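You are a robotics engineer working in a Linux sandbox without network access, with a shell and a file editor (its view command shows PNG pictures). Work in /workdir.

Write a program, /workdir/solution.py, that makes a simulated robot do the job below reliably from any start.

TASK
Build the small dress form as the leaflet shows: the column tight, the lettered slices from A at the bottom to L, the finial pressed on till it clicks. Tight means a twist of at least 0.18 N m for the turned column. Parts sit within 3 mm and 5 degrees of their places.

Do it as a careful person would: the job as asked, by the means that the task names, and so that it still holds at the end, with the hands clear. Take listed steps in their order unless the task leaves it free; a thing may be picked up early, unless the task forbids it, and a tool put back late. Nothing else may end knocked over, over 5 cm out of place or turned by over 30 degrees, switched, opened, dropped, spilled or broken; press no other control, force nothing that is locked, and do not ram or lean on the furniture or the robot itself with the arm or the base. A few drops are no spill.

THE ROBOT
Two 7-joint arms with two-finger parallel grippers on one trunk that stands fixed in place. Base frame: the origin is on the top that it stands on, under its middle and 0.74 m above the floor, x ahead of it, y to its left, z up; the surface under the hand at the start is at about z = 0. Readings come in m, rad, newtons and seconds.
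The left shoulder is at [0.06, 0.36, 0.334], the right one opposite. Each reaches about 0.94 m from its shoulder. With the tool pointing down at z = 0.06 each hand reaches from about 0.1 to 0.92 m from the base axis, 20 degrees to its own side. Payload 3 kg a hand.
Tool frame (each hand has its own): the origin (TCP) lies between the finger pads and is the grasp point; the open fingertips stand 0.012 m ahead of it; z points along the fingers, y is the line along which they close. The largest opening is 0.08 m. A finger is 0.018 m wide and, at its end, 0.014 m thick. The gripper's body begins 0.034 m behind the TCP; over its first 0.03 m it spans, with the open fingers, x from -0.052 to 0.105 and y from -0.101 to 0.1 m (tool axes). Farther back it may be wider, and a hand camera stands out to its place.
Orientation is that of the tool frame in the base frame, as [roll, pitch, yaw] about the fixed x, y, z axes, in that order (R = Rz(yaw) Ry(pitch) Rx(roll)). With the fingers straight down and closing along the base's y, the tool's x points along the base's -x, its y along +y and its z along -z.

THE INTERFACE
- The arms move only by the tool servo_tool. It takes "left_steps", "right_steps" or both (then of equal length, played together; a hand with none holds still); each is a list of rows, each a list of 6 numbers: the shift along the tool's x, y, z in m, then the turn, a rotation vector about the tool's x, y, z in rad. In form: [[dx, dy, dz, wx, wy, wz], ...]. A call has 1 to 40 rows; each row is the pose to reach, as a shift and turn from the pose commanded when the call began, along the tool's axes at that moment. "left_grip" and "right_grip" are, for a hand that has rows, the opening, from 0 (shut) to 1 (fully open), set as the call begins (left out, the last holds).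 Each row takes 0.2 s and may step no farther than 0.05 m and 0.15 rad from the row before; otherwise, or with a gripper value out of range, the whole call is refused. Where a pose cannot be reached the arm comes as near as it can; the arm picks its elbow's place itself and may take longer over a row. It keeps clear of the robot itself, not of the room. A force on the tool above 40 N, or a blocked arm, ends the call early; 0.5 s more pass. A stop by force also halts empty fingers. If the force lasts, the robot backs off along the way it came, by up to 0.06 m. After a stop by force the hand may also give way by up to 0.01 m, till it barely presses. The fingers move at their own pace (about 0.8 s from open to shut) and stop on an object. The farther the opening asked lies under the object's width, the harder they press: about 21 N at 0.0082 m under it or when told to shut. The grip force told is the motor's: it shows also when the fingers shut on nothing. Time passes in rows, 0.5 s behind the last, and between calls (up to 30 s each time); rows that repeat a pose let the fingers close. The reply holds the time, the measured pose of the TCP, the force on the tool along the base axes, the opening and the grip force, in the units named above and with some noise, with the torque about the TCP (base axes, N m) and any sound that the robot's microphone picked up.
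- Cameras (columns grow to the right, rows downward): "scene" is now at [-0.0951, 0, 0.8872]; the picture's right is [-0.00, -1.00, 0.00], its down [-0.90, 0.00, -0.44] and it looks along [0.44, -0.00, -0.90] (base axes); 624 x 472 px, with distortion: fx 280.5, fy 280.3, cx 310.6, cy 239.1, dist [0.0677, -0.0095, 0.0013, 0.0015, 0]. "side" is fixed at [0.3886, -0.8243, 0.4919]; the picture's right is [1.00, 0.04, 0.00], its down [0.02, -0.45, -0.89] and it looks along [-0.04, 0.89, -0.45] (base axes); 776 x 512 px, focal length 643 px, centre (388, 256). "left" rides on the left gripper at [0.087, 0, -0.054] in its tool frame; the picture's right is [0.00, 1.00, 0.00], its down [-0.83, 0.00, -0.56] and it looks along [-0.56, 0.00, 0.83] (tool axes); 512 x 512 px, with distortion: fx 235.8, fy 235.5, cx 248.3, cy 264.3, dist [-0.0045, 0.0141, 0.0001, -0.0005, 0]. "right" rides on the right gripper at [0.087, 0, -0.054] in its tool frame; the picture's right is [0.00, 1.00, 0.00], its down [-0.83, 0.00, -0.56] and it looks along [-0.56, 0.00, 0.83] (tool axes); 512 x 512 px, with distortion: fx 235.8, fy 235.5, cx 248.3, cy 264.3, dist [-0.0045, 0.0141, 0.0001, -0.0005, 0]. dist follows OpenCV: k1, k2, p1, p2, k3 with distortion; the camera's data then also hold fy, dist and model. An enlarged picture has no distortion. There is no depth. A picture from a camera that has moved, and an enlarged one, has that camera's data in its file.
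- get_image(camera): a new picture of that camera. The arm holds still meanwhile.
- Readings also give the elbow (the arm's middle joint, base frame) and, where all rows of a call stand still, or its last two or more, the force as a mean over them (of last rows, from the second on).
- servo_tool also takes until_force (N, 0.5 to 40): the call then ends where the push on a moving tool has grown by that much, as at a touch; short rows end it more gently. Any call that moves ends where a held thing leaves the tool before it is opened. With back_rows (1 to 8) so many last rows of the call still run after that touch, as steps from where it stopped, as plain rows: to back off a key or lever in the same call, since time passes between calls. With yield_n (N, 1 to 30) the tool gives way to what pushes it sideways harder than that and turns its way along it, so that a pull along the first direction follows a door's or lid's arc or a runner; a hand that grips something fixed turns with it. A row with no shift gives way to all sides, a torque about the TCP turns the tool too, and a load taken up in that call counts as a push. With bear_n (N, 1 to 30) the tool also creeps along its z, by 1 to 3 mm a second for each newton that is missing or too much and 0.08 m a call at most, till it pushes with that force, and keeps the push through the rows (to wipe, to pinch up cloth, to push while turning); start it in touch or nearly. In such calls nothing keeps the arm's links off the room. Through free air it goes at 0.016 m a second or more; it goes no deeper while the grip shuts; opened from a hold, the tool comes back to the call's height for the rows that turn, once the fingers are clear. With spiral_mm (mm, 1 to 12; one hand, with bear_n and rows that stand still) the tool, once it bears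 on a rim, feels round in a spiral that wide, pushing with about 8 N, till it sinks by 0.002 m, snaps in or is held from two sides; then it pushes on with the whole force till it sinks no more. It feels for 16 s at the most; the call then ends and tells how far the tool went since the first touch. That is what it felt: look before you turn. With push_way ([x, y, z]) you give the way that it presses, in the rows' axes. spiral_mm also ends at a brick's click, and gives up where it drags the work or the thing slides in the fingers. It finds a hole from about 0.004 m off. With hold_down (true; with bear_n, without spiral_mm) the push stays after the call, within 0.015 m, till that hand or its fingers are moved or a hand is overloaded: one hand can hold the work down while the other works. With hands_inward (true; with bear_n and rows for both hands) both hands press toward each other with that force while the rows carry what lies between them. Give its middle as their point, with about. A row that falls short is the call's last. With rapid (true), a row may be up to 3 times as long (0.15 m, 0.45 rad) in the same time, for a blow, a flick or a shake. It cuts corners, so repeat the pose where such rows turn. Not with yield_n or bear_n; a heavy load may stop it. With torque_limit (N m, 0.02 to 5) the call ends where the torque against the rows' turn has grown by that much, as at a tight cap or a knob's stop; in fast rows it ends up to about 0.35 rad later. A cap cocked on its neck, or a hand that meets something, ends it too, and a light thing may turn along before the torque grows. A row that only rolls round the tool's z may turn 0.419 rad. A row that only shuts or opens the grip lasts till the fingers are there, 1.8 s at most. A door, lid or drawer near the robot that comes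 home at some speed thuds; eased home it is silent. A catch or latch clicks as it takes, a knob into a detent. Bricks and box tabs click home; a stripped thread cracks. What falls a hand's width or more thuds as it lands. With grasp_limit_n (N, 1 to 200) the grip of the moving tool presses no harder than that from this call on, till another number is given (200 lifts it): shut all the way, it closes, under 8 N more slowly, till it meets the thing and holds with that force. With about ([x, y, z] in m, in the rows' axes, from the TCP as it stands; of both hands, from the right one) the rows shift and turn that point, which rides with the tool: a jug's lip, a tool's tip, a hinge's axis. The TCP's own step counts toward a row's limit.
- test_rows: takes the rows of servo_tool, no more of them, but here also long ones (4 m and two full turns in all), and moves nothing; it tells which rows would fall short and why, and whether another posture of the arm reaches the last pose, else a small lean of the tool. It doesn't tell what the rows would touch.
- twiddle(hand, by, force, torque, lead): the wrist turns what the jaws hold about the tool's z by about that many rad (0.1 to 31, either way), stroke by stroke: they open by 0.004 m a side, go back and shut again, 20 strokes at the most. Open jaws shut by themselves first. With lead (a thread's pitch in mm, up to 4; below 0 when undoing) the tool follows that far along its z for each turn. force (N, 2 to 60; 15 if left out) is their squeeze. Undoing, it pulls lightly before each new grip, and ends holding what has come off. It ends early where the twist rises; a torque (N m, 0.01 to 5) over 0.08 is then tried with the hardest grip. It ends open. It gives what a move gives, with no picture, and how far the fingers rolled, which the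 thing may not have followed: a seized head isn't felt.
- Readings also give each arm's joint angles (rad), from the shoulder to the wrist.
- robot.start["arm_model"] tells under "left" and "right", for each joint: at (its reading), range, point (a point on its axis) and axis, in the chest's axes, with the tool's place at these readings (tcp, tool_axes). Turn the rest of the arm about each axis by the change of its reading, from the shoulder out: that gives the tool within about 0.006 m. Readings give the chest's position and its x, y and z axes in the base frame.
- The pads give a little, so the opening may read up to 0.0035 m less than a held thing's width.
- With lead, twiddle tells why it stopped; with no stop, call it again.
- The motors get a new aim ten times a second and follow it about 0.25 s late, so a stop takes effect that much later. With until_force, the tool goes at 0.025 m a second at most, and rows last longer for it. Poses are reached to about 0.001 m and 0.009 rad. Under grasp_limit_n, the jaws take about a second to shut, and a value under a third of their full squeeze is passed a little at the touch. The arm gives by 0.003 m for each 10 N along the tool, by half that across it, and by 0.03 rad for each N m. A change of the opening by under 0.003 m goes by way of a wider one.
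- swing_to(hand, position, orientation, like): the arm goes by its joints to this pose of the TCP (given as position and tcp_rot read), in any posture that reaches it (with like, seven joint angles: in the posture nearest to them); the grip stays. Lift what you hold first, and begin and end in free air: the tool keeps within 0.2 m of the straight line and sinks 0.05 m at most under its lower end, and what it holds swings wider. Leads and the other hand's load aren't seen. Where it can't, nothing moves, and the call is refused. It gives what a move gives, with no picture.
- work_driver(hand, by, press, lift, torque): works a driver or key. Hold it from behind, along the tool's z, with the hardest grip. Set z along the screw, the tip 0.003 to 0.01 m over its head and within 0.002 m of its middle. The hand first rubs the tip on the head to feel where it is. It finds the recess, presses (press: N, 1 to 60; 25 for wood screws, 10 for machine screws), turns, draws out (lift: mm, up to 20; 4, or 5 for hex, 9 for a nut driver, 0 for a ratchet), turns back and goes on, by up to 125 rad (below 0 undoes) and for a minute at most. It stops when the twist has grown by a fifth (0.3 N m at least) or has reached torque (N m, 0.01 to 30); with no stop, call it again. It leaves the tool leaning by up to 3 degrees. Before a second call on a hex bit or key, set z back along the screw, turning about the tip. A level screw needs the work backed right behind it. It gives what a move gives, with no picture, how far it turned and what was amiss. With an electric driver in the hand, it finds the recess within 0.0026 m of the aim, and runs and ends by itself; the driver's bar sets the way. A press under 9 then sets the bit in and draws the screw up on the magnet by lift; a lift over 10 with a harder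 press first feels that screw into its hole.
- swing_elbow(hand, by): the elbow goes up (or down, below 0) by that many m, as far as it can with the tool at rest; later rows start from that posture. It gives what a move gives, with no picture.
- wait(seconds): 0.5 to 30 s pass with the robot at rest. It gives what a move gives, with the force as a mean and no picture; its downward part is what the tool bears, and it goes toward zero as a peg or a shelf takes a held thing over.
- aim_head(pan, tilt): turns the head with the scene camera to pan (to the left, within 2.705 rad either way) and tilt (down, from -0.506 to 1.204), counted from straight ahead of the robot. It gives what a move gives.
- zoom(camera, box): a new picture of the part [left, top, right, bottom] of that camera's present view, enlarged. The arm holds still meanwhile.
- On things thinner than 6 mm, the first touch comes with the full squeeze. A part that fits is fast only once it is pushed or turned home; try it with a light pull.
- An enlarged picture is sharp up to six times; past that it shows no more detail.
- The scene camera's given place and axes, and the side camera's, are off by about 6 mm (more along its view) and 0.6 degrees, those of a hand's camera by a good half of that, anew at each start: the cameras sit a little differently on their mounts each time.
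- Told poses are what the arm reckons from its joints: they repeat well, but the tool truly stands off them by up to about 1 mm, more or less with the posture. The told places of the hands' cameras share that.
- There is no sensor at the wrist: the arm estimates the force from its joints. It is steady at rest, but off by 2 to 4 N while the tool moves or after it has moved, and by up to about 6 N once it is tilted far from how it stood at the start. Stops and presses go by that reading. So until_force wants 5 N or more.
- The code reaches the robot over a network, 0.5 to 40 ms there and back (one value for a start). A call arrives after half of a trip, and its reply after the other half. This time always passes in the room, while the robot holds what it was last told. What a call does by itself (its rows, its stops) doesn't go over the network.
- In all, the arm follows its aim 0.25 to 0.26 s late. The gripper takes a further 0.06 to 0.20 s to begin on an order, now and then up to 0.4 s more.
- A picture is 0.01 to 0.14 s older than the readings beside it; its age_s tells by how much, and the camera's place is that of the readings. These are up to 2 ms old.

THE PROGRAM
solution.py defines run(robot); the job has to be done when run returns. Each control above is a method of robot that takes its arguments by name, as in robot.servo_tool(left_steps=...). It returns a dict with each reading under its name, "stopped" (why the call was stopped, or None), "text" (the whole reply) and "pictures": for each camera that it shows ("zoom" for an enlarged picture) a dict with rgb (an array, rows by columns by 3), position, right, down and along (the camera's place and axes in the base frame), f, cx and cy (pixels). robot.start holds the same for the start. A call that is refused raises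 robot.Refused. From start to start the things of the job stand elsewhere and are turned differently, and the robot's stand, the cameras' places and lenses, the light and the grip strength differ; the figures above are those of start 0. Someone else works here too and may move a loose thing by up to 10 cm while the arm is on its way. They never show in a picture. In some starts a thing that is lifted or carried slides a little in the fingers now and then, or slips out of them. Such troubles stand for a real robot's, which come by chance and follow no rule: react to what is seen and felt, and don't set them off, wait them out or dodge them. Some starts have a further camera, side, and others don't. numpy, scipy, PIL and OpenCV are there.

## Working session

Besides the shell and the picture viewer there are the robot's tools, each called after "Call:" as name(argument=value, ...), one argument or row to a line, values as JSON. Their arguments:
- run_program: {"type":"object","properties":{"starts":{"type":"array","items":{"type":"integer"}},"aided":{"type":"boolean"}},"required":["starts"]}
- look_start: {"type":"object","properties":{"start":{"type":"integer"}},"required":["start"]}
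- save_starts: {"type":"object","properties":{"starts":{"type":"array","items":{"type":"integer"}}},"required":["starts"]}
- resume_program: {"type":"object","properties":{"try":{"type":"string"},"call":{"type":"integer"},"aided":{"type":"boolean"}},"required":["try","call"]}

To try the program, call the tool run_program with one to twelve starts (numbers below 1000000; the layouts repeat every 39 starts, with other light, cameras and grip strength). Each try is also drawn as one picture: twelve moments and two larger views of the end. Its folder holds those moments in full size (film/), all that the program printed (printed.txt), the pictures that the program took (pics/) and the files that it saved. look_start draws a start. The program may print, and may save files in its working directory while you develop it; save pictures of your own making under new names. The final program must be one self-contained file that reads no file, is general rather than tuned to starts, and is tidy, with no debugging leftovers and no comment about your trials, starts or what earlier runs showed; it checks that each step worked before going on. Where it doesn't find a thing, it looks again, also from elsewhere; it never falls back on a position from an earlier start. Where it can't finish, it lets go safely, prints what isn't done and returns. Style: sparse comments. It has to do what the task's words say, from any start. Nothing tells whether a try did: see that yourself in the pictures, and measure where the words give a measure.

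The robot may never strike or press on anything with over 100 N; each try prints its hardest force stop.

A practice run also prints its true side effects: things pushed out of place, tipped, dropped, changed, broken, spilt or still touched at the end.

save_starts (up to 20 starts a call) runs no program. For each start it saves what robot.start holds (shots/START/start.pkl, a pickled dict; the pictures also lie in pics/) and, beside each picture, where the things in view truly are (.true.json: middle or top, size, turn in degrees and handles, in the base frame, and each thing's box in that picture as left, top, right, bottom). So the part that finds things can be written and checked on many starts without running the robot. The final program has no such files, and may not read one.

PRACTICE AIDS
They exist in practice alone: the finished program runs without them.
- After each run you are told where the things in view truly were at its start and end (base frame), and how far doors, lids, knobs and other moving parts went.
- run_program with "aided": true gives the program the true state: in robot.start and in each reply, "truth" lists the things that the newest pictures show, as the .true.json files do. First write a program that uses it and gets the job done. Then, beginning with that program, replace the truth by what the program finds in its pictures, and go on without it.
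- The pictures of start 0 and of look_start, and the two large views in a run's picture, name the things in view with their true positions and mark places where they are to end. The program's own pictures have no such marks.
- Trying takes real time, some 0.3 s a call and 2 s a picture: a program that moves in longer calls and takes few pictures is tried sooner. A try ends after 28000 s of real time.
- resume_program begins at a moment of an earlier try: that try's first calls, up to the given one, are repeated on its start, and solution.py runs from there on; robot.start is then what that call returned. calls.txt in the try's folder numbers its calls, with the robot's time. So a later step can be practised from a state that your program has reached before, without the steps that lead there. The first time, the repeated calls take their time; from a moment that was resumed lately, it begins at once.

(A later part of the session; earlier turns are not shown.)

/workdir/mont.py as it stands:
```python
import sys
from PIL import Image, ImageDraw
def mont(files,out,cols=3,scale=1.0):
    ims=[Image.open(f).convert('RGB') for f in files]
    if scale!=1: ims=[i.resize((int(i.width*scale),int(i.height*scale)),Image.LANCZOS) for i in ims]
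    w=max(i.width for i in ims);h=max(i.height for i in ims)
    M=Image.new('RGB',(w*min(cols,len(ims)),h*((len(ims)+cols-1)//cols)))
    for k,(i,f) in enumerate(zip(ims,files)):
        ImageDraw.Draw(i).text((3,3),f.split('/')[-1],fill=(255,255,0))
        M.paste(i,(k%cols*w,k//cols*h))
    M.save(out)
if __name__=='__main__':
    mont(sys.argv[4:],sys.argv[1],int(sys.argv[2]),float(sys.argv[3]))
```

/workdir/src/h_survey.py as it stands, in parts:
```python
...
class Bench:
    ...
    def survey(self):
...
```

```bash
cd /workdir && cat src/j_build.py exp/dev.py build.sh lg.sh
```

```text
# ---------------------------------------------------------------- keeping track

ON_TOWER = (0.005, 0.005, 0.002, 0.006, 0.006, 0.1)
IN_HAND = (0.004, 0.0006, 0.003, 0.01, 0.06, 0.05)
ANYHOW = (0.02, 0.02, 0.008, 0.2, 0.2, 0.3)


def level(T):
    return pose(T[:3, 3]) @ spin(yaw_of(T))


def lies_flat(T):
    return tilt_of(T) < 0.05 and T[2, 3] < 0.004


def attitudes(name):
    """Turns in which a fallen part may come to rest."""
    if SHAPES[name].round:
        return [np.eye(4)] + [spin(yaw) @ pose(turn=(0, tilt, 0)) for tilt, every in ((0.3, 3), (np.pi / 2, 1))
                              for yaw in AROUND[::every]]
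    tilts = ((0, 0), (0.25, 0), (-0.25, 0), (0, 0.25), (0, -0.25), (2.9, 0), (-2.9, 0))
    return [spin(yaw) @ pose(turn=(x, y, 0)) for x, y in tilts for yaw in AROUND]


class Tracker(Planner):
    """Measures the parts closely, and finds again what has moved or fallen."""

    def __init__(self, robot):
        super().__init__(robot)
        self.missing = {}
        self.checked = set()
        self.tower_in_doubt = False

    def screen(self, arm, names):
        """Tells which points the hand and the named parts of the tower hide."""
        parts = [(SHAPES[n], inv(self.built[n])) for n in names]
        return lambda points, eye: np.any([arm.hides(points, eye)]
                                          + [s.hides(apply(T, points), apply(T, eye)) for s, T in parts], 0)

    def measure(self, arm, name, guesses, slack, span=0.008, hidden=None, frame=None):
        """A part's pose in a close picture, and how well the picture agrees with it."""
        view = arm.look(np.concatenate([frame_of(name, T, span + 0.004) for T in guesses]))
        found = search(view, SHAPES[name], guesses, span, slack, frame, hidden or arm.hides)
        log("   measure", keep(view, name, found[0], f"{found[1]:.2f}", hidden or arm.hides), name, round(found[1], 2), show(found[0]), "moved", six(inv(guesses[0]) @ found[0]), truth_of(name, found[0]))  # DEV
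        return found

    def note(self, name, T):
        """Records where a loose part lies; a round one is turned so that its y axis is level."""
        if lies_flat(T):
            T = level(T)
        elif SHAPES[name].round:
            T = T @ spin(np.arctan2(T[2, 1], T[2, 0]))
        self.loose[name] = T

    def lose(self, name, near):
        self.loose.pop(name, None)
        self.checked.discard(name)
        self.missing[name] = np.array(near)

    def locate(self, arm, name):
        before = self.loose[name]
        T, agreement = self.measure(arm, name, [before], ON_TABLE if lies_flat(before) else ANYHOW, 0.012)
        if agreement < LIKELY:
            raise Lost(name, before[:3, 3])
        self.note(name, T)
        distance, angle = apart(before, self.loose[name])
        if distance > 0.012 or angle > 0.2:
            raise Trouble(f"{name} lies otherwise than thought")
        return self.loose[name]

    def gauge_hold(self, arm):
        """Measures how the part sits in the fingers."""
        name, hidden = arm.hold.name, functools.partial(arm.hides, with_load=False)
        slid = [pose((x, 0, z), (0, turn, 0)) for x, z, turn in grid((0,), (0, 0.004, -0.004), (0, 0.15, -0.15, 0.3, -0.3))]
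        for changes, enough in ((slid[:1], SURE), (slid, LIKELY)):
            guesses = [arm.now @ change @ arm.hold.part for change in changes]
            T, agreement = self.measure(arm, name, guesses, IN_HAND, 0.01, hidden, arm.now)
            if agreement > enough:
                arm.hold = arm.hold._replace(part=inv(arm.now) @ T)
                return
        raise Trouble(f"{name} cannot be made out in the fingers")

    def gauge_tower(self, arm, name):
        """Measures a part of the tower, and moves what is known of the others along with it."""
        above = [n for n in self.built if self.built[n][2, 3] > self.built[name][2, 3] + MM]
        T, agreement = self.measure(arm, name, [self.built[name]], ON_TOWER, hidden=self.screen(arm, above))
        if agreement < LIKELY:
            self.tower_in_doubt = True
            raise Trouble(f"{name} is not seen where it was put")
        self.move_tower(name, T)

    def move_tower(self, name, T):
        change = level(T) @ inv(self.built[name])
        self.built = {n: change @ part for n, part in self.built.items()}

    def find_tower(self):
        """Finds the top of the tower again; parts that are no longer on it count as missing."""
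        for name in reversed(list(self.built)):
            T, shape = self.built[name], SHAPES[name]
            steps = (0, -0.04, 0.04, -0.08, 0.08) if shape.round else (0,)
            guesses = [shift(x, y) @ T @ spin(yaw) for x, y, yaw in grid(steps, steps, (0,) if shape.round else AROUND)]
            for side in (0.08, -0.08, 0.2):
                arm = self.overlook(T[0, 3] + 0.04, T[1, 3] + side)
                found, agreement = self.measure(arm, name, guesses, ROUGH, 0.022)
                if agreement > (SURE + LIKELY) / 2:
                    self.move_tower(name, found)
                    self.tower_in_doubt = False
                    self.checked.clear()
                    return
            if name == "foot":
                raise Trouble("the foot is not found")
            self.lose(name, self.built.pop(name)[:3, 3])

    def find(self, name):
        """Looks for a missing part, from ever farther around where it was last."""
        near, shape = self.missing[name], SHAPES[name]
        top = max(self.built, key=lambda n: self.built[n][2, 3])
        known = {n: T for n, T in {**self.loose, **self.built}.items() if n != "foot"}
        best = (None, LIKELY)
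        for count, (x, side) in enumerate(((0.42, 0), (0.42, 0.2), (0.42, -0.2), (0.54, 0.1), (0.54, -0.1),
                                           (0.34, 0), (0.42, 0.5), (0.42, -0.5), (0.42, 0.9), (0.42, -0.9))):
            with contextlib.suppress(NoWay):
                arm = self.overlook(x, near[1] + side)
                places = [np.r_[middle, 0] for colour, _, middle, _ in patches(arm.look(), known)
                          if alike(colour, shape.colour) and self.ground.at(middle) < 0.015]
                places = sorted(places, key=lambda place: norm(place - near))[:3]
                if norm((near - self.built[top][:3, 3])[:2]) < 0.1:
                    places.append(apply(self.built[top], (0, 0, (SHAPES[top].seat + SHAPES[top].height) / 2)))
                for place in places:
                    found = self.make_out(arm, name, place)
                    if found[1] > best[1] and all(apart(found[0], T)[0] > 0.007 for T in known.values()):
                        best = found
                    if best[1] > SURE:
                        break
            if best[1] > SURE or best[0] is not None and count >= 2:
                self.note(name, best[0])
                del self.missing[name]
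                return
        raise Trouble(f"{name} is not found")

    def make_out(self, arm, name, place):
        """Fits a part near a place: lying flat if that will do, else in any attitude."""
        guesses = [SHAPES[name].resting(place, turn) for turn in attitudes(name)]
        hidden = self.screen(arm, [n for n in self.built if n != "foot"])
        flat = self.measure(arm, name, [T for T in guesses if tilt_of(T) < 0.01], ROUGH, 0.024, hidden)
        if flat[1] > SURE + 0.1:
            return flat
        other = self.measure(arm, name, guesses, ANYHOW, 0.024)
        return other if other[1] > flat[1] + 0.04 else flat


# ---------------------------------------------------------------- building

PITCH = 1.25 * MM
TIGHT = 0.24


class Builder(Tracker):
    """Moves the parts."""

    def pick(self, name, arm, grip):
        goal = self.loose[name] @ grip.tool
        hover = shift(z=frame_of(name, self.loose[name], 0.034)[:, 2].max() - goal[2, 3])
        arm.set_opening(grip.opening)
        self.travel(arm, hover @ goal)
        goal = self.locate(arm, name) @ grip.tool
        try:
            arm.go(shift(z=-0.016) @ hover @ goal)
            arm.line(goal, 0.005, until_force=8)
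            if arm.now[2, 3] > goal[2, 3] + 0.003:
                raise Trouble(f"something is in the way of the fingers at {name}")
            goal = self.locate(arm, name) @ grip.tool
            arm.settle(goal, (0, 0, 0), MM)
            arm.set_opening(0)
            if not -0.005 < arm.gap - grip.width < 0.003:
                raise Trouble(f"the fingers did not close on {name}")
        except Trouble:
            arm.set_opening(grip.opening)
            arm.line(hover @ goal)
            raise
        part = inv(arm.now) @ self.loose.pop(name)
        part[1, 3] = inv(grip.tool)[1, 3]
        arm.hold = Hold(name, part, arm.gap)
        arm.lift(0.03, 0.012)

    def release(self, arm):
        """Opens the fingers and lifts them clear."""
        hold, arm.hold = arm.hold, None
        clear = frame_of(hold.name, arm.now @ hold.part, 0.028)[:, 2].max()
        arm.set_opening(min(hold.width + 0.016, OPEN))
        arm.lift(max(clear - arm.now[2, 3], 0.02))

    def lower(self, arm, target, force=8):
        """Lowers the held part till it bears; gives how far above the target it then is."""
        goal = target @ inv(arm.hold.part)
        arm.lift(goal[2, 3] - arm.now[2, 3] - 0.003, 0.0025, until_force=force)
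        return (arm.now @ arm.hold.part)[2, 3] - target[2, 3]

    def set_down(self, arm, target):
        name = arm.hold.name
        self.travel(arm, shift(z=0.035) @ target @ inv(arm.hold.part))
        with contextlib.suppress(Trouble):
            self.gauge_hold(arm)
        arm.go(shift(z=0.008) @ target @ inv(arm.hold.part))
        self.lower(arm, target, 6)
        self.release(arm)
        self.loose[name] = shift(*target[:2, 3]) @ spin(yaw_of(target))

    def put_away(self, arm):
        places = self.resting_places(arm.hold.name, arm.now[:3, 3] * (1, 1, 0))
        poses = [T @ inv(arm.hold.part) for T, _ in places]
        costs = self.efforts(arm, shift(z=0.004) @ poses, arm.gap + 0.016, self.relief()) + [cost for _, cost in places]
        if np.isinf(costs.min()):
            raise NoWay(f"{arm.hold.name} cannot be put down")
        self.failed.append((arm, poses[costs.argmin()]))
        self.set_down(arm, places[costs.argmin()][0])
        self.failed.pop()

    def lookout(self, arm, goal, name):
        """A pose near goal from which the camera sees the top of the named part past the load."""
        shape = SHAPES[name]
        points = apply(self.built[name], shape.points[shape.points[:, 2] >= shape.seat])
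        steps = grid((0, -0.03, -0.055, -0.08, -0.105), (0, -0.04, 0.04), (0.045, 0.075, 0.11))
        poses = [pose(apply(spin(yaw_of(goal)), step)) @ goal for step in steps]
        costs = 0.4 * self.efforts(arm, poses, arm.gap, self.relief()) + 2 * norm(steps * (1, 2, 1))
        for k, T in enumerate(poses):
            framed = arm.camera.plain.shows(arm.camera.plain.pixels(apply(inv(T @ arm.mount), points)), 25)
            hidden = arm.hides(apply(arm.now @ inv(T), points), apply(arm.now, CAMERA_PLACE))
            costs[k] += 2 * np.mean(hidden | ~framed)
        return poses[costs.argmin()]

    def fit_on(self, arm, target):
        """Lowers the held part onto the pins of the tower; gives its place there."""
        name = arm.hold.name
        pin = PINS.get(name, under(name))
        for _ in range(3):
            self.travel(arm, self.lookout(arm, target @ inv(arm.hold.part), pin))
            self.gauge_tower(arm, pin)
            self.gauge_hold(arm)
            seat = self.tower(name)[name]
            target = seat if name in SLICES else pose(seat[:3, 3], target[:3, :3])
            depth = self.built[pin][2, 3] + SHAPES[pin].height - seat[2, 3]
            above = shift(z=depth + 0.003) @ target @ inv(arm.hold.part)
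            arm.go(shift(z=0.012) @ above, above)
            arm.settle(above, arm.hold.part[:3, 3], 0.5 * MM)
            left = self.lower(arm, target)
            log("   LEFT", name, round(left * 1000, 1), "of", round(depth * 1000, 1), six(inv(target) @ arm.now @ arm.hold.part))  # DEV
            if left < (depth - 0.004 if name in PINS else 0.002):
                return target
            arm.lift(depth + 0.01, 0.008)
        raise Trouble(f"{name} does not go onto {pin}")

    def stroke_range(self, arm):
        """The rolls, counted from the present one, between which the hand can turn freely."""
        rolls = np.arange(-24, 25) * 0.2
        free = np.isfinite(self.efforts(arm, [arm.now @ spin(roll) for roll in rolls], 0.04, self.relief(built={})))
        free &= abs(arm.posture[6] + arm.signs[6] * rolls - arm.middle_roll) < 2.2
        runs = ndimage.label(free | (abs(rolls) < 0.3))[0]
        return rolls[runs == runs[24]][[0, -1]]

    def screw(self, arm, target):
        """Runs the column down in long strokes, then tightens it in small steps."""
        hold, arm.hold = arm.hold, None
        first, last = self.stroke_range(arm)
        self.make_way(arm, arm.posture + np.outer((-0.6, 0, 0.6), (-1, 0, 1, 0, -0.5, 0, 0)))
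        rolled = 0.0

        def roll(by, step, sink=0.0, **options):
            nonlocal rolled
            rolled += arm.roll(by, step, sink, **options)

        def regrip():
            arm.set_opening(hold.width + 0.012)
            roll(first - rolled, 0.4)
            roll(0.1, 0.1)
            T, agreement = self.measure(arm, "column", [arm.now @ hold.part], ON_TOWER)
            if agreement < LIKELY:
                raise Lost("column", target[:3, 3])
            arm.settle(pose(T[:3, 3] + upright_grips("column")[0].tool[:3, 3]), (0, 0, 0), 0.8 * MM)
            idle = arm.twist
            arm.set_opening(0)
            return idle, T[2, 3] - target[2, 3]

        for _ in range(4 + int(60 / (last - first))):
            idle, height = regrip()
            roll(last - rolled, 0.4 if height > 1.2 * MM else 0.15, PITCH * (last - rolled) / (2 * np.pi), torque_limit=0.15)
            log("   stroke", round(rolled, 2), "height", round(height * 1000, 1), "twist", round(arm.twist - idle, 2))  # DEV
            if arm.twist - idle < 0.1 or height > 2 * MM:
                continue
            idle, height = regrip()
            for _ in range(10):
                roll(0.1, 0.05)
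                if arm.twist - idle > TIGHT:
                    break
            # Bearing down keeps the foot from turning along in the last step.
            arm.lift(-0.002)
            roll(0.25, 0.05)
            arm.lift(0.002)
            log("   tight", round(rolled, 2), "height", round(height * 1000, 1), "twist", round(arm.twist - idle, 2))  # DEV
            if arm.twist - idle > TIGHT and height < 1.5 * MM:
                arm.hold = hold
                return
        raise Trouble("the column does not come tight")

    def press(self, arm, target):
        arm.lift(-0.012, 0.001, until_force=30)

    def mount(self, arm, target):
        name = arm.hold.name
        target = self.fit_on(arm, target)
        if name == "column":
            self.screw(arm, target)
        if name == "finial":
            self.press(arm, target)
        self.release(arm)
        T, agreement = self.measure(arm, name, [target], ON_TOWER)
        if agreement < LIKELY or T[2, 3] - target[2, 3] > 0.0025:
            raise Lost(name, target[:3, 3])
        self.built[name] = target

    def carry_out(self, name, plan):
        log("PLAN", name, plan.arm.name, round(plan.cost, 1), "grip", plan.grip.cost, "final", plan.final, show(plan.target))  # DEV
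        self.failed.append((plan.arm, self.loose[name] @ plan.grip.tool))
        self.pick(name, plan.arm, plan.grip)
        (self.mount if plan.final else self.set_down)(plan.arm, plan.target)
        self.failed.pop()

    def step(self, name):
        """Sets right what went wrong before, then moves one part."""
        for arm in self.arms:
            if arm.hold:
                self.put_away(arm)
        if self.tower_in_doubt:
            return self.find_tower()
        for lost in list(self.missing):
            self.find(lost)
        for later in set(self.loose) - self.checked - {name}:
            self.checked.add(later)
            if self.hemmed_in(later) and (plan := self.detour(later)).arm:
                return self.carry_out(later, plan)
        return self.carry_out(name, self.plan(name))

    def build(self):
        self.survey()
        self.built["foot"] = level(self.loose.pop("foot"))
        steps = Counter()
        while todo := [name for name in ORDER if name not in self.built]:
            steps[todo[0]] += 1
            try:
                self.step(todo[0])
            except Trouble as trouble:
                log("TROUBLE", type(trouble).__name__, trouble); print("T:", trouble)  # DEV
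                if isinstance(trouble, Lost):
                    self.lose(*trouble.args)
                if steps[todo[0]] > 12:
                    raise
        for arm in self.arms:
            self.travel(arm, arm.parks[0])


def run(robot):
    spy(robot)  # DEV
    builder = Builder(robot)
    try:
        builder.build()
    except Trouble as trouble:
        print(trouble)
    print("real", round(_tm.time() - _T0), "cpu", round(_tm.process_time()))  # DEV
import pickle as _pk, time as _tm  # DEV
_T0 = _tm.time()  # DEV
_LOG = open("log.txt", "w")  # DEV
def log(*a): print(f"[{_tm.time() - _T0:5.0f}]", *a, file=_LOG, flush=True)  # DEV
def dump(name, x): _pk.dump(x, open(name + ".pkl", "wb"))  # DEV
np.set_printoptions(suppress=True, linewidth=200)  # DEV
def log_reply(arm, control, reply):  # DEV
    extra = [l for l in reply['text'].splitlines() if not l.startswith(('left_','right_','time','chest','head','left joints','right joints','stops so far','truth'))]  # DEV
    log(f"  {reply['time']:.1f} {arm.name[0]} {control[:5]} {(np.array(arm.read('position'))*1000).round(1).tolist()} yaw {yaw_of(arm.now @ DOWN):.2f} gap {arm.gap*1000:.1f} F {arm.read('contact_force')} M {arm.read('torque')}", *extra)  # DEV
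def show(T): return f"{(T[:3,3]*1000).round(1).tolist()} yaw {np.degrees(yaw_of(T)):.1f} up {T[:3,2].round(3).tolist()}"  # DEV
def six(T): return (np.r_[T[:3,3], rotvec(T)]*1000).round(1).tolist()  # DEV
_N = [0]  # DEV
def keep(view, name, T, note, hidden=None):  # DEV
    _N[0] += 1  # DEV
    im = np.ascontiguousarray(view.rgb[..., ::-1]).copy()  # DEV
    for u, v in outline(view, SHAPES[name], T, hidden)[1]: cv2.circle(im, (int(round(u*16)), int(round(v*16))), 12, (0,255,255), -1, cv2.LINE_AA, 4)  # DEV
    cv2.putText(im, f"{_N[0]} {name} {note}", (4, 18), 0, 0.6, (255,255,255), 2)  # DEV
    cv2.imwrite(f"m{_N[0]:03d}_{name}.jpg", im)  # DEV
    return _N[0]  # DEV
_TRUTH = [[]]  # DEV
def spy(robot):  # DEV
    z = Camera.zoom  # DEV
    def zoom(self, box):  # DEV
        reply = self.robot.zoom(camera=self.name, box=[int(b) for b in box])  # DEV
        _TRUTH[0] = reply.get("truth", [])  # DEV
        return View(reply["pictures"]["zoom"], self.fix)  # DEV
    Camera.zoom = zoom  # DEV
def truth_of(name, T=None):  # DEV
    t = _TRUTH[0]  # DEV
    if not t: return ""  # DEV
    dump("truth", t)  # DEV
    t = t if isinstance(t, list) else t.get("things", t)  # DEV
    key = "slice" if name in SLICES else name  # DEV
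    try: c = [x for x in t if key in x["name"].split()[-1] or key == x["name"].split()[0] == "hip"]  # DEV
    except Exception: return "?"  # DEV
    if T is not None: c = sorted(c, key=lambda x: norm(np.array(x["centre"]) - apply(T, (0, 0, SHAPES[name].height / 2))))[:1]  # DEV
    return "TRUE " + str([(x["centre"], x.get("yaw"), x.get("tilt"), x.get("foot_top_z")) for x in c])  # DEV
#!/bin/bash
# usage: ./build.sh [extra files...]   (dev build);  ./build.sh final
if [ "$1" = final ]; then
  cat src/*.py | grep -v '# DEV$' > solution.py
else
  cat src/*.py exp/dev.py "$@" > solution.py
fi
python3 -m pyflakes solution.py 2>/dev/null; python3 -c "import ast;ast.parse(open('solution.py').read())"; wc -l solution.py
#!/bin/bash
# usage: lg.sh RUN [grep-pattern] : compact log
grep -v '   patch\|calibration view' runs/$1/log.txt | sed 's/: the force on the tool changed by as much.*/ FORCE/; s/ M \[[^]]*\]//; s/  */ /g; s/, / /g' | grep -E "${2:-.}" | cut -c1-${W:-230}
```

```bash
cd /workdir && ls runs/ && ls runs/011_start2 | head -80 && ./lg.sh 011_start2 | tail -60
```

```text
003_start0
004_start0
005_start0
006_start0
006_start24
006_start6
007_start0
008_start0
009_start1
009_start2
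009_start3
010_start1
011_start0
011_start1
011_start2
011_start24
011_start3
011_start6
calls.txt
film
film.png
log.txt
m001_collar.jpg
m002_collar.jpg
m003_foot.jpg
m004_collar.jpg
m005_collar.jpg
m006_column.jpg
m007_column.jpg
m008_foot.jpg
m009_column.jpg
m010_column.jpg
m011_column.jpg
m012_column.jpg
m013_column.jpg
m014_column.jpg
m015_column.jpg
m016_column.jpg
m017_column.jpg
m018_hip.jpg
m019_hip.jpg
m020_hip.jpg
m021_hip.jpg
m022_hip.jpg
m023_hip.jpg
m024_hip.jpg
pics
printed.txt
solution.py
survey.pkl
truth.pkl
[ 263] 138.1 r servo [362.0 131.8 81.3] yaw -2.43 gap 25.6 F [1.2 -0.5 -0.5]
[ 265] 139.2 r servo [362.1 131.8 81.3] yaw -2.53 gap 25.6 F [-0.8 -0.6 0.4]
[ 268] 140.3 r servo [362.0 131.8 81.2] yaw -2.63 gap 25.6 F [-1.6 -1.3 0.2]
[ 270] 141.5 r servo [362.0 131.7 81.2] yaw -2.73 gap 25.6 F [-0.8 -0.1 1.4]
[ 273] 142.6 r servo [362.0 131.7 81.2] yaw -2.83 gap 25.6 F [-1.4 0.1 0.8]
[ 276] 143.7 r servo [362.1 131.7 81.2] yaw -2.93 gap 25.6 F [-1.8 -0.7 0.1]
[ 279] 144.8 r servo [362.1 131.7 81.1] yaw -3.03 gap 25.6 F [-0.5 -0.4 0.6]
[ 281] 145.9 r servo [362.1 131.7 81.1] yaw -3.12 gap 25.6 F [-0.1 -0.9 0.1]
[ 282] 146.7 r servo [362.1 131.8 81.1] yaw -3.13 gap 25.6 F [-1.4 -3.5 4.8]
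[ 286] 148.4 r servo [362.1 131.8 80.9] yaw 2.91 gap 25.6 F [0.4 -1.1 6.6]
[ 287] 149.1 r servo [362.1 131.8 80.9] yaw 2.91 gap 25.6 F [1.9 1.3 1.7]
[ 287] tight -0.97 height 0.2 twist 0.31
[ 289] 150.0 r servo [362.1 131.8 80.8] yaw 2.90 gap 41.5 F [2.0 2.4 1.8]
[ 290] 150.9 r servo [361.6 132.4 120.0] yaw 2.90 gap 41.5 F [0.9 1.5 0.0]
[ 291] measure 17 column 0.62 [361.7 132.0 31.4] yaw -0.0 up [-0.002 0.002 1.0] moved [-0.8 -0.1 -0.2 -2.4 -1.7 -0.0] TRUE []
[ 292] PLAN hip left 3.5 grip 3 final False [420.0 -12.9 0.0] yaw -135.0 up [0.0 0.0 1.0]
[ 294] 152.5 l servo [490.3 359.9 404.0] yaw -0.00 gap 51.0 F [-0.1 0.8 -0.9]
[ 295] 153.3 r servo [361.4 131.7 140.1] yaw 2.90 gap 41.5 F [0.6 0.5 -0.7]
[ 298] 156.4 r swing [447.0 -546.7 403.7] yaw -0.45 gap 41.5 F [0.0 3.3 0.5]
[ 301] 158.3 l swing [480.0 142.9 74.4] yaw -0.36 gap 51.0 F [-2.5 0.9 -1.3]
[ 302] 159.2 l servo [479.2 143.5 54.1] yaw -0.36 gap 51.0 F [-1.5 0.3 -0.5]
[ 303] measure 18 hip 0.7 [479.9 144.1 -0.3] yaw -110.5 up [0.0 -0.004 1.0] moved [-0.1 -0.1 0.1 -1.6 2.0 3.3] TRUE [([0.482 0.144 0.011] -110.0 0 [0.0 0.021])]
[ 304] 160.0 l servo [480.2 144.0 38.6] yaw -0.36 gap 51.0 F [-1.1 1.0 -0.5]
[ 305] 161.1 l servo [479.6 142.3 26.3] yaw -0.36 gap 51.2 F [-0.4 0.4 2.0]
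[ 307] measure 19 hip 0.57 [480.0 143.6 -0.2] yaw -110.7 up [-0.002 0.001 1.0] moved [0.4 0.3 0.1 2.2 -0.2 -3.6] TRUE [([0.482 0.144 0.01] -110.0 0 [0.0 0.021])]
[ 309] 162.6 l servo [479.7 142.2 26.4] yaw -0.36 gap 36.0 F [-1.5 0.4 2.7]
[ 311] 163.8 l servo [478.6 143.2 55.5] yaw -0.36 gap 36.0 F [-1.6 -0.6 -2.4]
[ 312] 164.5 l servo [478.7 143.0 75.7] yaw -0.36 gap 36.0 F [-0.6 -0.2 -0.5]
[ 314] 165.8 l swing [419.5 -14.1 61.2] yaw -0.78 gap 36.0 F [-2.4 1.0 -0.8]
[ 316] measure 20 hip 0.65 [420.1 -13.7 34.8] yaw -134.2 up [-0.005 -0.003 1.0] moved [0.0 0.3 0.2 0.3 6.2 9.8] TRUE [([0.422 -0.014 0.045] -134.0 0 [0.035 0.056])]
[ 318] 166.6 l servo [421.6 -14.9 44.4] yaw -0.79 gap 36.2 F [-2.4 1.2 19.2]
[ 318] TROUBLE Trouble the left hand was stopped on its way
[ 320] 167.7 l servo [419.9 -12.9 54.4] yaw -0.79 gap 35.7 F [-1.6 1.2 -0.2]
[ 320] TROUBLE Trouble the left hand was stopped on its way
[ 325] 172.9 l swing [420.7 -12.8 61.8] yaw 2.35 gap 35.7 F [-1.9 0.4 0.1]
[ 327] measure 21 hip 0.68 [418.8 -11.7 34.5] yaw 44.9 up [0.107 -0.112 0.988] moved [-0.0 2.0 -0.8 156.6 -4.8 -7.1] TRUE [([0.419 -0.011 0.045] 45.0 9 [0.03 0.06])]
[ 328] 173.9 l servo [418.7 -11.7 39.7] yaw 2.35 gap 35.8 F [-3.0 0.6 8.3]
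[ 330] 174.9 l servo [418.9 -11.8 39.6] yaw 2.35 gap 35.8 F [-0.6 1.4 0.7] stopped in row 2 (left hand) FORCE
[ 331] 175.8 l servo [418.9 -10.9 39.9] yaw 2.35 gap 51.9 F [-2.4 0.5 -0.7]
[ 333] 176.7 l servo [418.8 -10.7 60.4] yaw 2.35 gap 51.9 F [-1.4 1.3 -1.2]
[ 333] PLAN hip left 0.0 grip 0 final True [362.5 132.1 81.6] yaw 45.0 up [0.0 0.0 1.0]
[ 334] 177.9 l servo [418.8 -10.7 60.3] yaw 2.35 gap 65.0 F [-1.6 0.5 -1.1]
[ 337] 180.7 l swing [418.8 -11.9 54.7] yaw -2.35 gap 65.0 F [-2.0 -0.7 -1.7]
[ 339] measure 22 hip 0.14 [419.6 -15.2 0.2] yaw 49.0 up [0.002 0.001 1.0] moved [-1.9 -1.3 0.2 1.0 1.6 69.3] TRUE [([0.416 -0.014 0.02] 44.0 17 [-0.003 0.043])]
[ 339] TROUBLE Lost hip has moved or fallen
[ 340] 181.5 l servo [418.6 -11.4 74.7] yaw -2.35 gap 65.0 F [-2.4 -0.2 -1.8]
[ 343] 184.4 l swing [447.0 547.0 403.9] yaw 0.45 gap 65.0 F [-0.8 -0.7 -1.7]
[ 347] 186.9 r swing [419.6 -13.1 439.7] yaw -0.00 gap 41.5 F [0.7 0.2 0.1]
[ 350] measure 23 hip 0.45 [415.8 -15.4 6.5] yaw 46.4 up [0.0 -0.001 1.0] moved [-3.8 20.3 6.5 1.2 -0.3 810.1] TRUE [([0.416 -0.014 0.02] 44.0 17 [-0.003 0.043])]
[ 353] measure 24 hip 0.83 [416.0 -13.3 21.6] yaw -136.3 up [0.045 -0.308 -0.95] moved [-3.5 22.4 21.6 1160.7 -2796.8 468.3] TRUE [([0.416 -0.014 0.02] 44.0 17 [-0.003 0.043])]
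[ 353] TROUBLE NoWay no hand can get at hip
[ 354] TROUBLE NoWay no hand can get at hip
[ 354] TROUBLE NoWay no hand can get at hip
[ 354] TROUBLE NoWay no hand can get at hip
[ 354] TROUBLE NoWay no hand can get at hip
[ 355] TROUBLE NoWay no hand can get at hip
[ 355] TROUBLE NoWay no hand can get at hip
[ 355] TROUBLE NoWay no hand can get at hip
[ 355] TROUBLE NoWay no hand can get at hip
[ 356] TROUBLE NoWay no hand can get at hip
```

```bash
cd /workdir && python3 mont.py tmp/a.png 3 0.9 runs/011_start2/m020_hip.jpg runs/011_start2/m021_hip.jpg runs/011_start2/m022_hip.jpg runs/011_start2/m023_hip.jpg runs/011_start2/m024_hip.jpg runs/011_start2/m018_hip.jpg; cat runs/011_start2/printed.txt
```

```text
T: the left hand was stopped on its way
T: the left hand was stopped on its way
T: hip has moved or fallen
T: no hand can get at hip
T: no hand can get at hip
T: no hand can get at hip
T: no hand can get at hip
T: no hand can get at hip
T: no hand can get at hip
T: no hand can get at hip
T: no hand can get at hip
T: no hand can get at hip
T: no hand can get at hip
no hand can get at hip
real 356 cpu 15
```

View /workdir/tmp/a.png

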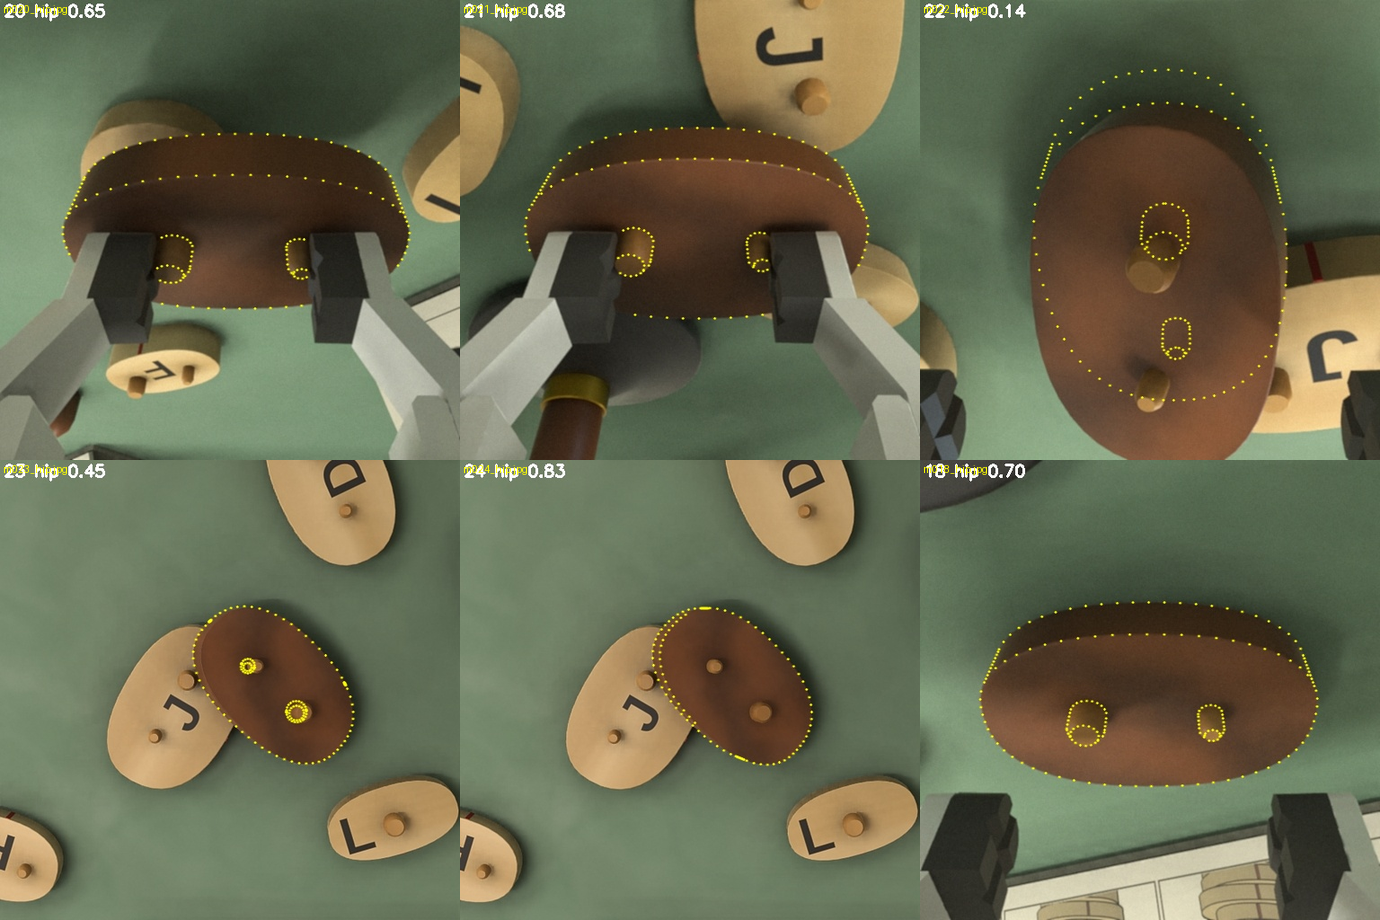

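```bash
cd /workdir && python3 -c "
import pickle, numpy as np
np.set_printoptions(suppress=True)
s=pickle.load(open('runs/011_start2/survey.pkl','rb'))
for n,T in sorted(s['loose'].items()): print(n,(T[:3,3]*1000).round(0), round(np.degrees(np.arctan2(T[1,0],T[0,0]))))
"; ./lg.sh 011_start2 'PLAN|LEFT|TROUBLE|stroke|tight|found|calib'; grep -h 'heard' runs/*/log.txt | sed 's/.*\]//' | sort | uniq -c
```

```text
A [361. 293.   0.] -101
B [ 212. -146.   -0.] 122
C [248. 405.  -0.] -89
D [324.  10.  -0.] -156
E [468. 401.   0.] 164
F [ 497. -149.   -0.] -109
G [452. 304.   0.] 120
H [118. -27.  -0.] 76
I [368. 439.   0.] -74
J [ 372. -112.   -0.] 143
K [180. 239.  -1.] 60
L [480.  39.   0.] 106
collar [192. 152.  -1.] 0
column [264. 183.  -1.] 0
finial [ 491. -233.   -0.] 0
foot [362. 132.  -0.] 0
hip [480. 144.  -0.] -111
neck [202. 498.   0.] 0
ring [232. 569.  -0.] 0
[ 31] found {'J': 0.78 'F': 0.79 'finial': 0.76 'H': 0.8 'B': 0.79 'D': 0.85 'hip': 0.69 'L': 0.82 'foot': 0.61 'K': 0.82 'collar': 0.66 'column': 0.72 'C': 0.75 'I': 0.71 'A': 0.81 'G': 0.71 'E': 0.74 'ring': 0.76 'neck': 0.82}
[ 48] calibrated left G [ 5.02 -2.19 -0.38 0.96 1.98 1.56] 0.0001288476789250748
[ 66] calibrated right J [0. 0. 0. 0. 0. 0.] inf
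[ 84] calibrated right F [ 0.92 -4.97 -0.6 2.44 -3.66 -0.15] 0.00016153005623151565
[ 87] PLAN collar right 0.0 grip 0 final True [361.6 132.2 21.5] yaw -22.5 up [0.0 0.0 1.0]
[ 128] LEFT collar 0.4 of 22.1 [0.4 0.2 0.4 -0.3 0.1 0.7]
[ 132] PLAN column right 0.0 grip 0 final True [362.4 132.3 31.8] yaw -0.0 up [0.0 0.0 1.0]
[ 156] LEFT column 5.3 of 12.1 [-0.3 0.4 5.3 -2.2 0.5 0.0]
[ 169] stroke 2.2 height 5.1 twist -0.02
[ 185] stroke 2.21 height 4.6 twist -0.03
[ 201] stroke 2.2 height 3.5 twist 0.08
[ 219] stroke 2.2 height 2.8 twist 0.02
[ 235] stroke 2.21 height 2.1 twist 0.04
[ 255] stroke 2.2 height 1.3 twist 0.11
[ 287] tight -0.97 height 0.2 twist 0.31
[ 292] PLAN hip left 3.5 grip 3 final False [420.0 -12.9 0.0] yaw -135.0 up [0.0 0.0 1.0]
[ 318] TROUBLE Trouble the left hand was stopped on its way
[ 320] TROUBLE Trouble the left hand was stopped on its way
[ 333] PLAN hip left 0.0 grip 0 final True [362.5 132.1 81.6] yaw 45.0 up [0.0 0.0 1.0]
[ 339] TROUBLE Lost hip has moved or fallen
[ 353] TROUBLE NoWay no hand can get at hip
[ 354] TROUBLE NoWay no hand can get at hip
[ 354] TROUBLE NoWay no hand can get at hip
[ 354] TROUBLE NoWay no hand can get at hip
[ 354] TROUBLE NoWay no hand can get at hip
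[ 355] TROUBLE NoWay no hand can get at hip
[ 355] TROUBLE NoWay no hand can get at hip
[ 355] TROUBLE NoWay no hand can get at hip
[ 355] TROUBLE NoWay no hand can get at hip
[ 356] TROUBLE NoWay no hand can get at hip
      1  heard: thud stopped (left hand): the held thing left the tool; the commanded pose is now the measured one
```

```bash
cd /workdir && for s in 0 1 24; do echo == $s; ./lg.sh 011_start$s 'PLAN|LEFT|TROUBLE|stroke|tight' | cut -c1-100; done; grep -n 'measure .* column' -A1 runs/011_start0/log.txt | head -5; sed -n '/stroke/,$p' runs/011_start0/log.txt | sed -n 30,75p | cut -c1-260
```

```text
== 0
[ 73] PLAN collar left 0.0 grip 0 final True [386.1 31.5 21.6] yaw 22.5 up [0.0 0.0 1.0]
[ 117] LEFT collar -0.0 of 22.1 [0.2 -0.2 -0.0 -3.1 -0.9 1.3]
[ 121] PLAN column left 0.0 grip 0 final True [386.2 32.9 31.9] yaw 22.5 up [0.0 0.0 1.0]
[ 143] LEFT column 4.5 of 12.1 [-0.5 -0.6 4.5 0.6 2.8 2.3]
[ 160] stroke 2.21 height 5.1 twist 0.1
[ 179] stroke 2.21 height 4.4 twist 0.06
[ 196] stroke 2.21 height 3.5 twist -0.0
[ 215] stroke 2.21 height 2.7 twist 0.11
[ 231] stroke 2.2 height 1.8 twist -0.05
[ 267] stroke 1.53 height 1.1 twist 0.21
[ 315] tight -0.65 height 0.3 twist 0.12
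[ 323] stroke -1.83 height 0.2 twist -0.06
[ 331] stroke -1.81 height 0.0 twist -0.1
[ 340] stroke -1.8 height 0.2 twist -0.04
[ 348] stroke -1.83 height 0.1 twist 0.01
[ 357] stroke -1.8 height 0.1 twist -0.02
[ 367] stroke -1.82 height 0.0 twist 0.01
[ 376] stroke -1.76 height 0.3 twist -0.21
[ 384] stroke -1.89 height 0.3 twist -0.15
[ 392] stroke -1.82 height 0.2 twist 0.07
[ 400] stroke -1.82 height 0.0 twist -0.15
[ 409] stroke -1.86 height 0.0 twist -0.11
[ 416] stroke -1.8 height 0.3 twist -0.1
[ 416] TROUBLE Trouble the column does not come tight
== 1
[ 75] PLAN D right 0.1 grip 0 final False [420.0 -21.7 0.0] yaw 0.0 up [0.0 0.0 1.0]
[ 101] PLAN collar left 0.0 grip 0 final True [370.3 138.3 21.1] yaw -67.5 up [0.0 0.0 1.0]
[ 136] LEFT collar 0.4 of 22.1 [0.4 0.2 0.4 -3.9 0.3 3.1]
[ 140] PLAN column left 0.0 grip 0 final True [370.9 139.3 31.1] yaw 22.5 up [0.0 0.0 1.0]
[ 164] LEFT column 4.8 of 12.1 [-0.6 0.0 4.8 -2.9 -2.0 -3.7]
[ 176] stroke -0.61 height 5.2 twist 0.14
[ 190] stroke 2.0 height 4.8 twist 0.03
[ 200] stroke -1.8 height 4.0 twist 0.15
[ 211] stroke 1.46 height 4.0 twist 0.11
[ 226] stroke 0.73 height 3.5 twist 0.19
[ 241] stroke 2.01 height 2.7 twist -0.12
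[ 255] stroke -0.85 height 2.1 twist 0.14
[ 263] stroke -1.83 height 1.6 twist 0.09
[ 280] stroke 2.0 height 1.6 twist 0.03
[ 299] stroke -0.35 height 0.7 twist 0.21
[ 340] tight -0.86 height 0.5 twist 0.1
[ 350] stroke -2.0 height 0.8 twist 0.12
[ 380] tight -1.38 height 0.8 twist 0.06
[ 388] stroke -2.08 height 0.6 twist -0.36
[ 395] stroke -2.09 height 0.6 twist 0.0
[ 405] stroke -2.09 height 0.4 twist 0.09
[ 413] stroke -2.08 height 0.5 twist 0.04
[ 421] stroke -2.09 height 0.4 twist -0.07
[ 432] stroke -2.1 height 0.3 twist -0.02
[ 443] stroke -2.1 height 0.3 twist -0.08
[ 443] TROUBLE Trouble the column does not come tight
== 24
[ 72] PLAN collar left 0.3 grip 0 final True [219.1 36.9 21.2] yaw -22.5 up [0.0 0.0 1.0]
[ 115] LEFT collar 20.8 of 22.1 [-0.3 -0.9 20.8 0.6 1.0 -0.3]
[ 131] LEFT collar 0.4 of 22.1 [0.3 -0.3 0.4 -0.4 0.0 -0.3]
[ 136] PLAN column right 0.0 grip 0 final True [219.4 37.3 31.4] yaw 22.5 up [0.0 0.0 1.0]
[ 166] LEFT column 5.0 of 12.1 [0.1 0.1 5.0 1.9 -0.6 -0.7]
[ 182] stroke -2.42 height 5.2 twist 0.22
[ 199] stroke 0.6 height 4.7 twist -0.1
[ 218] stroke 0.04 height 4.2 twist 0.13
[ 232] stroke 0.61 height 3.3 twist -0.01
[ 248] stroke 0.6 height 2.7 twist -0.08
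[ 266] stroke 0.6 height 1.9 twist -0.04
[ 290] stroke 0.6 height 0.9 twist 0.05
[ 301] stroke -3.38 height 0.1 twist -0.16
[ 310] stroke -3.51 height 0.2 twist -0.06
[ 318] stroke -3.49 height 0.3 twist -0.1
[ 325] stroke -3.48 height 0.4 twist -0.1
[ 334] stroke -3.49 height 0.5 twist -0.1
[ 342] stroke -3.48 height 0.4 twist -0.08
[ 350] stroke -3.49 height 0.4 twist -0.18
[ 359] stroke -3.49 height 0.6 twist -0.28
[ 379] stroke -2.1 height 0.5 twist -0.17
[ 391] stroke -3.5 height 0.6 twist -0.17
[ 399] stroke -3.5 height 0.6 twist -0.2
[ 399] TROUBLE Trouble the column does not come tight
79:[  126]    measure 6 column 0.68 [233.3, -25.8, -0.7] yaw 0.0 up [-0.002, 0.0, 1.0] moved [0.1, 0.6, -0.3, 0.4, -7.4, 0.0] TRUE []
80-[  127]   63.0 l servo [233.4, -25.6, 77.0] yaw -1.96 gap 41.2 F [-0.9, 1.9, 1.7] M [-0.22, -0.11, 0.02]
--
82:[  131]    measure 7 column 0.71 [233.0, -25.6, -0.2] yaw 0.0 up [-0.003, -0.002, 1.0] moved [-0.3, 0.2, 0.4, 2.0, -2.6, 0.0] TRUE []
83-[  132]   65.9 l servo [232.9, -25.3, 49.2] yaw -1.96 gap 25.8 F [1.6, 2.6, 0.7] M [-0.33, 0.07, 0.07]
[  233]   118.5 l servo [386.4, 32.7, 82.9] yaw 2.52 gap 37.5 F [1.1, -0.1, 0.4] M [0.03, 0.12, -0.08]
[  237]   121.2 l servo [386.9, 32.3, 82.7] yaw 0.44 gap 37.5 F [0.5, 1.4, -1.6] M [-0.09, 0.14, 0.05]
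[  240]   122.1 l servo [387.3, 32.6, 82.5] yaw 0.34 gap 37.5 F [-1.0, 1.4, 0.2] M [-0.16, -0.17, -0.06]
[  241]    measure 15 column 0.62 [387.3, 32.9, 32.7] yaw 131.6 up [0.002, 0.0, 1.0] moved [1.1, 0.6, -0.0, 10.9, -10.1, 0.1] TRUE []
[  245]   123.2 l servo [387.1, 32.9, 82.7] yaw 0.34 gap 25.8 F [-0.5, 1.5, -0.2] M [-0.03, -0.03, -0.07]
[  267]   130.3 l servo [386.3, 32.6, 81.7] yaw -3.09 gap 25.8 F [-0.5, 2.9, 0.7] M [-0.28, -0.09, 0.15] stopped in row 25 (left hand): the torque grew by the amount asked; the commanded pose is now the measured one
[  267]    stroke 1.53 height 1.1 twist 0.21
[  269]   131.2 l servo [386.3, 32.6, 81.6] yaw -3.10 gap 37.8 F [-0.2, 1.8, -0.1] M [-0.23, -0.01, 0.11]
[  273]   133.6 l servo [386.5, 32.3, 81.4] yaw 0.44 gap 37.8 F [-0.3, 0.7, -0.2] M [-0.14, -0.08, 0.06]
[  274]   134.5 l servo [386.7, 32.3, 81.5] yaw 0.33 gap 37.8 F [-0.2, 1.3, -1.0] M [-0.24, -0.06, -0.09]
[  275]    measure 16 column 0.6 [387.0, 32.5, 31.9] yaw 131.4 up [0.002, 0.002, 1.0] moved [0.9, 0.2, 0.2, 8.5, -11.3, 0.0] TRUE []
[  278]   136.0 l servo [386.6, 32.6, 81.4] yaw 0.33 gap 25.8 F [-0.1, 3.3, -0.4] M [-0.25, 0.0, -0.03]
[  280]   137.2 l servo [386.6, 32.7, 81.4] yaw 0.24 gap 25.8 F [0.6, 1.8, -0.1] M [-0.29, 0.1, 0.05]
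[  284]   138.3 l servo [386.6, 32.7, 81.4] yaw 0.13 gap 25.8 F [-0.9, -0.2, -0.3] M [0.09, -0.03, 0.01]
[  288]   139.4 l servo [386.6, 32.7, 81.3] yaw 0.03 gap 25.8 F [0.2, 0.5, -1.1] M [-0.07, 0.02, 0.06]
[  290]   140.5 l servo [386.6, 32.7, 81.3] yaw -0.06 gap 25.8 F [-0.5, 1.4, 0.0] M [-0.22, 0.01, 0.05]
[  294]   141.6 l servo [386.6, 32.7, 81.3] yaw -0.16 gap 25.8 F [1.0, 0.6, 1.1] M [-0.11, 0.1, 0.06]
[  297]   142.7 l servo [386.6, 32.7, 81.3] yaw -0.26 gap 25.8 F [1.1, 2.0, 0.1] M [-0.3, 0.03, 0.0]
[  300]   143.8 l servo [386.6, 32.7, 81.3] yaw -0.36 gap 25.8 F [-0.7, 0.5, -0.6] M [-0.06, -0.06, 0.04]
[  303]   144.9 l servo [386.6, 32.7, 81.3] yaw -0.47 gap 25.8 F [1.1, 1.6, 0.5] M [-0.24, 0.1, 0.0]
[  305]   146.0 l servo [386.6, 32.8, 81.2] yaw -0.57 gap 25.8 F [-0.7, 0.2, 0.7] M [-0.1, -0.06, 0.14]
[  308]   147.2 l servo [386.6, 32.8, 81.2] yaw -0.66 gap 25.8 F [0.5, 0.9, -0.6] M [-0.14, -0.02, 0.0]
[  310]   147.9 l servo [386.6, 32.8, 81.2] yaw -0.66 gap 25.8 F [-1.0, 2.4, 1.6] M [-0.15, -0.05, 0.0]
[  314]   149.6 l servo [386.6, 32.8, 81.2] yaw -0.91 gap 25.8 F [0.1, 1.2, 3.4] M [-0.02, 0.14, 0.1]
[  315]   150.3 l servo [386.6, 32.8, 81.2] yaw -0.92 gap 25.8 F [1.4, 1.6, 1.2] M [-0.2, 0.13, 0.03]
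[  315]    tight -0.65 height 0.3 twist 0.12
[  316]   151.2 l servo [386.6, 32.8, 82.1] yaw -0.92 gap 37.8 F [-0.9, 0.2, -0.5] M [0.0, -0.07, -0.07]
[  317]   152.5 l servo [386.5, 32.6, 81.9] yaw 0.44 gap 37.8 F [-0.6, 0.0, -0.4] M [-0.07, -0.07, 0.0]
[  318]   153.4 l servo [386.0, 32.4, 81.5] yaw 0.33 gap 37.8 F [1.6, 0.2, 0.2] M [0.04, 0.2, 0.02]
[  319]    measure 17 column 0.61 [387.1, 32.6, 31.7] yaw 131.3 up [0.002, 0.002, 1.0] moved [0.5, -0.4, 0.0, 7.7, -12.8, 0.0] TRUE []
[  320]   154.2 l servo [387.2, 32.5, 81.6] yaw 0.33 gap 37.8 F [1.2, 0.2, -0.3] M [0.0, 0.11, 0.02]
[  322]   155.3 l servo [387.1, 32.7, 81.5] yaw 0.34 gap 25.8 F [0.3, 2.2, 0.0] M [-0.11, 0.06, -0.04]
[  323]   156.2 l servo [387.1, 32.7, 81.5] yaw 0.25 gap 25.8 F [-0.9, 1.0, 0.3] M [-0.05, 0.02, -0.04] stopped in row 2 (left hand): the torque grew by the amount asked; the commanded pose is now the measured one
[  323]    stroke -1.83 height 0.2 twist -0.06
[  324]   157.6 l servo [387.1, 32.7, 81.5] yaw 0.26 gap 37.8 F [-0.2, 0.3, -0.7] M [-0.04, 0.01, -0.03]
[  325]   158.3 l servo [387.4, 33.0, 81.4] yaw 0.43 gap 37.8 F [0.3, 0.8, 1.1] M [-0.13, -0.03, -0.07]
[  326]   159.2 l servo [387.6, 33.2, 81.3] yaw 0.33 gap 37.8 F [-0.6, 0.8, 0.2] M [-0.09, 0.01, 0.07]
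[  327]    measure 18 column 0.61 [387.3, 32.7, 31.6] yaw 131.2 up [0.002, 0.001, 1.0] moved [0.9, 1.1, 0.1, 7.4, -13.1, 0.0] TRUE []
[  329]   160.2 l servo [387.6, 33.0, 81.3] yaw 0.33 gap 25.8 F [-0.2, -0.3, -0.9] M [-0.07, 0.03, 0.09]
[  331]   161.2 l servo [387.3, 32.8, 81.3] yaw 0.24 gap 25.8 F [-1.3, 0.2, -0.3] M [-0.02, -0.21, -0.03] stopped in row 2 (left hand): the torque grew by the amount asked; the commanded pose is now the measured one
[  331]    stroke -1.81 height 0.0 twist -0.1
[  332]   162.1 l servo [387.3, 32.8, 81.3] yaw 0.24 gap 37.8 F [-0.5, 1.0, -1.5] M [-0.09, -0.17, 0.0]
[  333]   162.8 l servo [387.1, 32.6, 81.1] yaw 0.43 gap 37.8 F [1.8, 0.3, -1.7] M [-0.07, 0.27, 0.09]
[  335]   163.7 l servo [387.2, 32.7, 81.0] yaw 0.32 gap 37.8 F [0.3, -0.3, -0.5] M [-0.02, 0.22, -0.08]
[  337]    measure 19 column 0.6 [387.0, 32.7, 31.8] yaw 130.8 up [0.001, 0.001, 1.0] moved [1.2, 0.7, 0.6, 6.8, -12.7, 0.0] TRUE []
[  338]   164.9 l servo [387.3, 32.8, 81.0] yaw 0.32 gap 25.8 F [0.4, 1.0, -0.1] M [-0.15, 0.23, -0.07]
```

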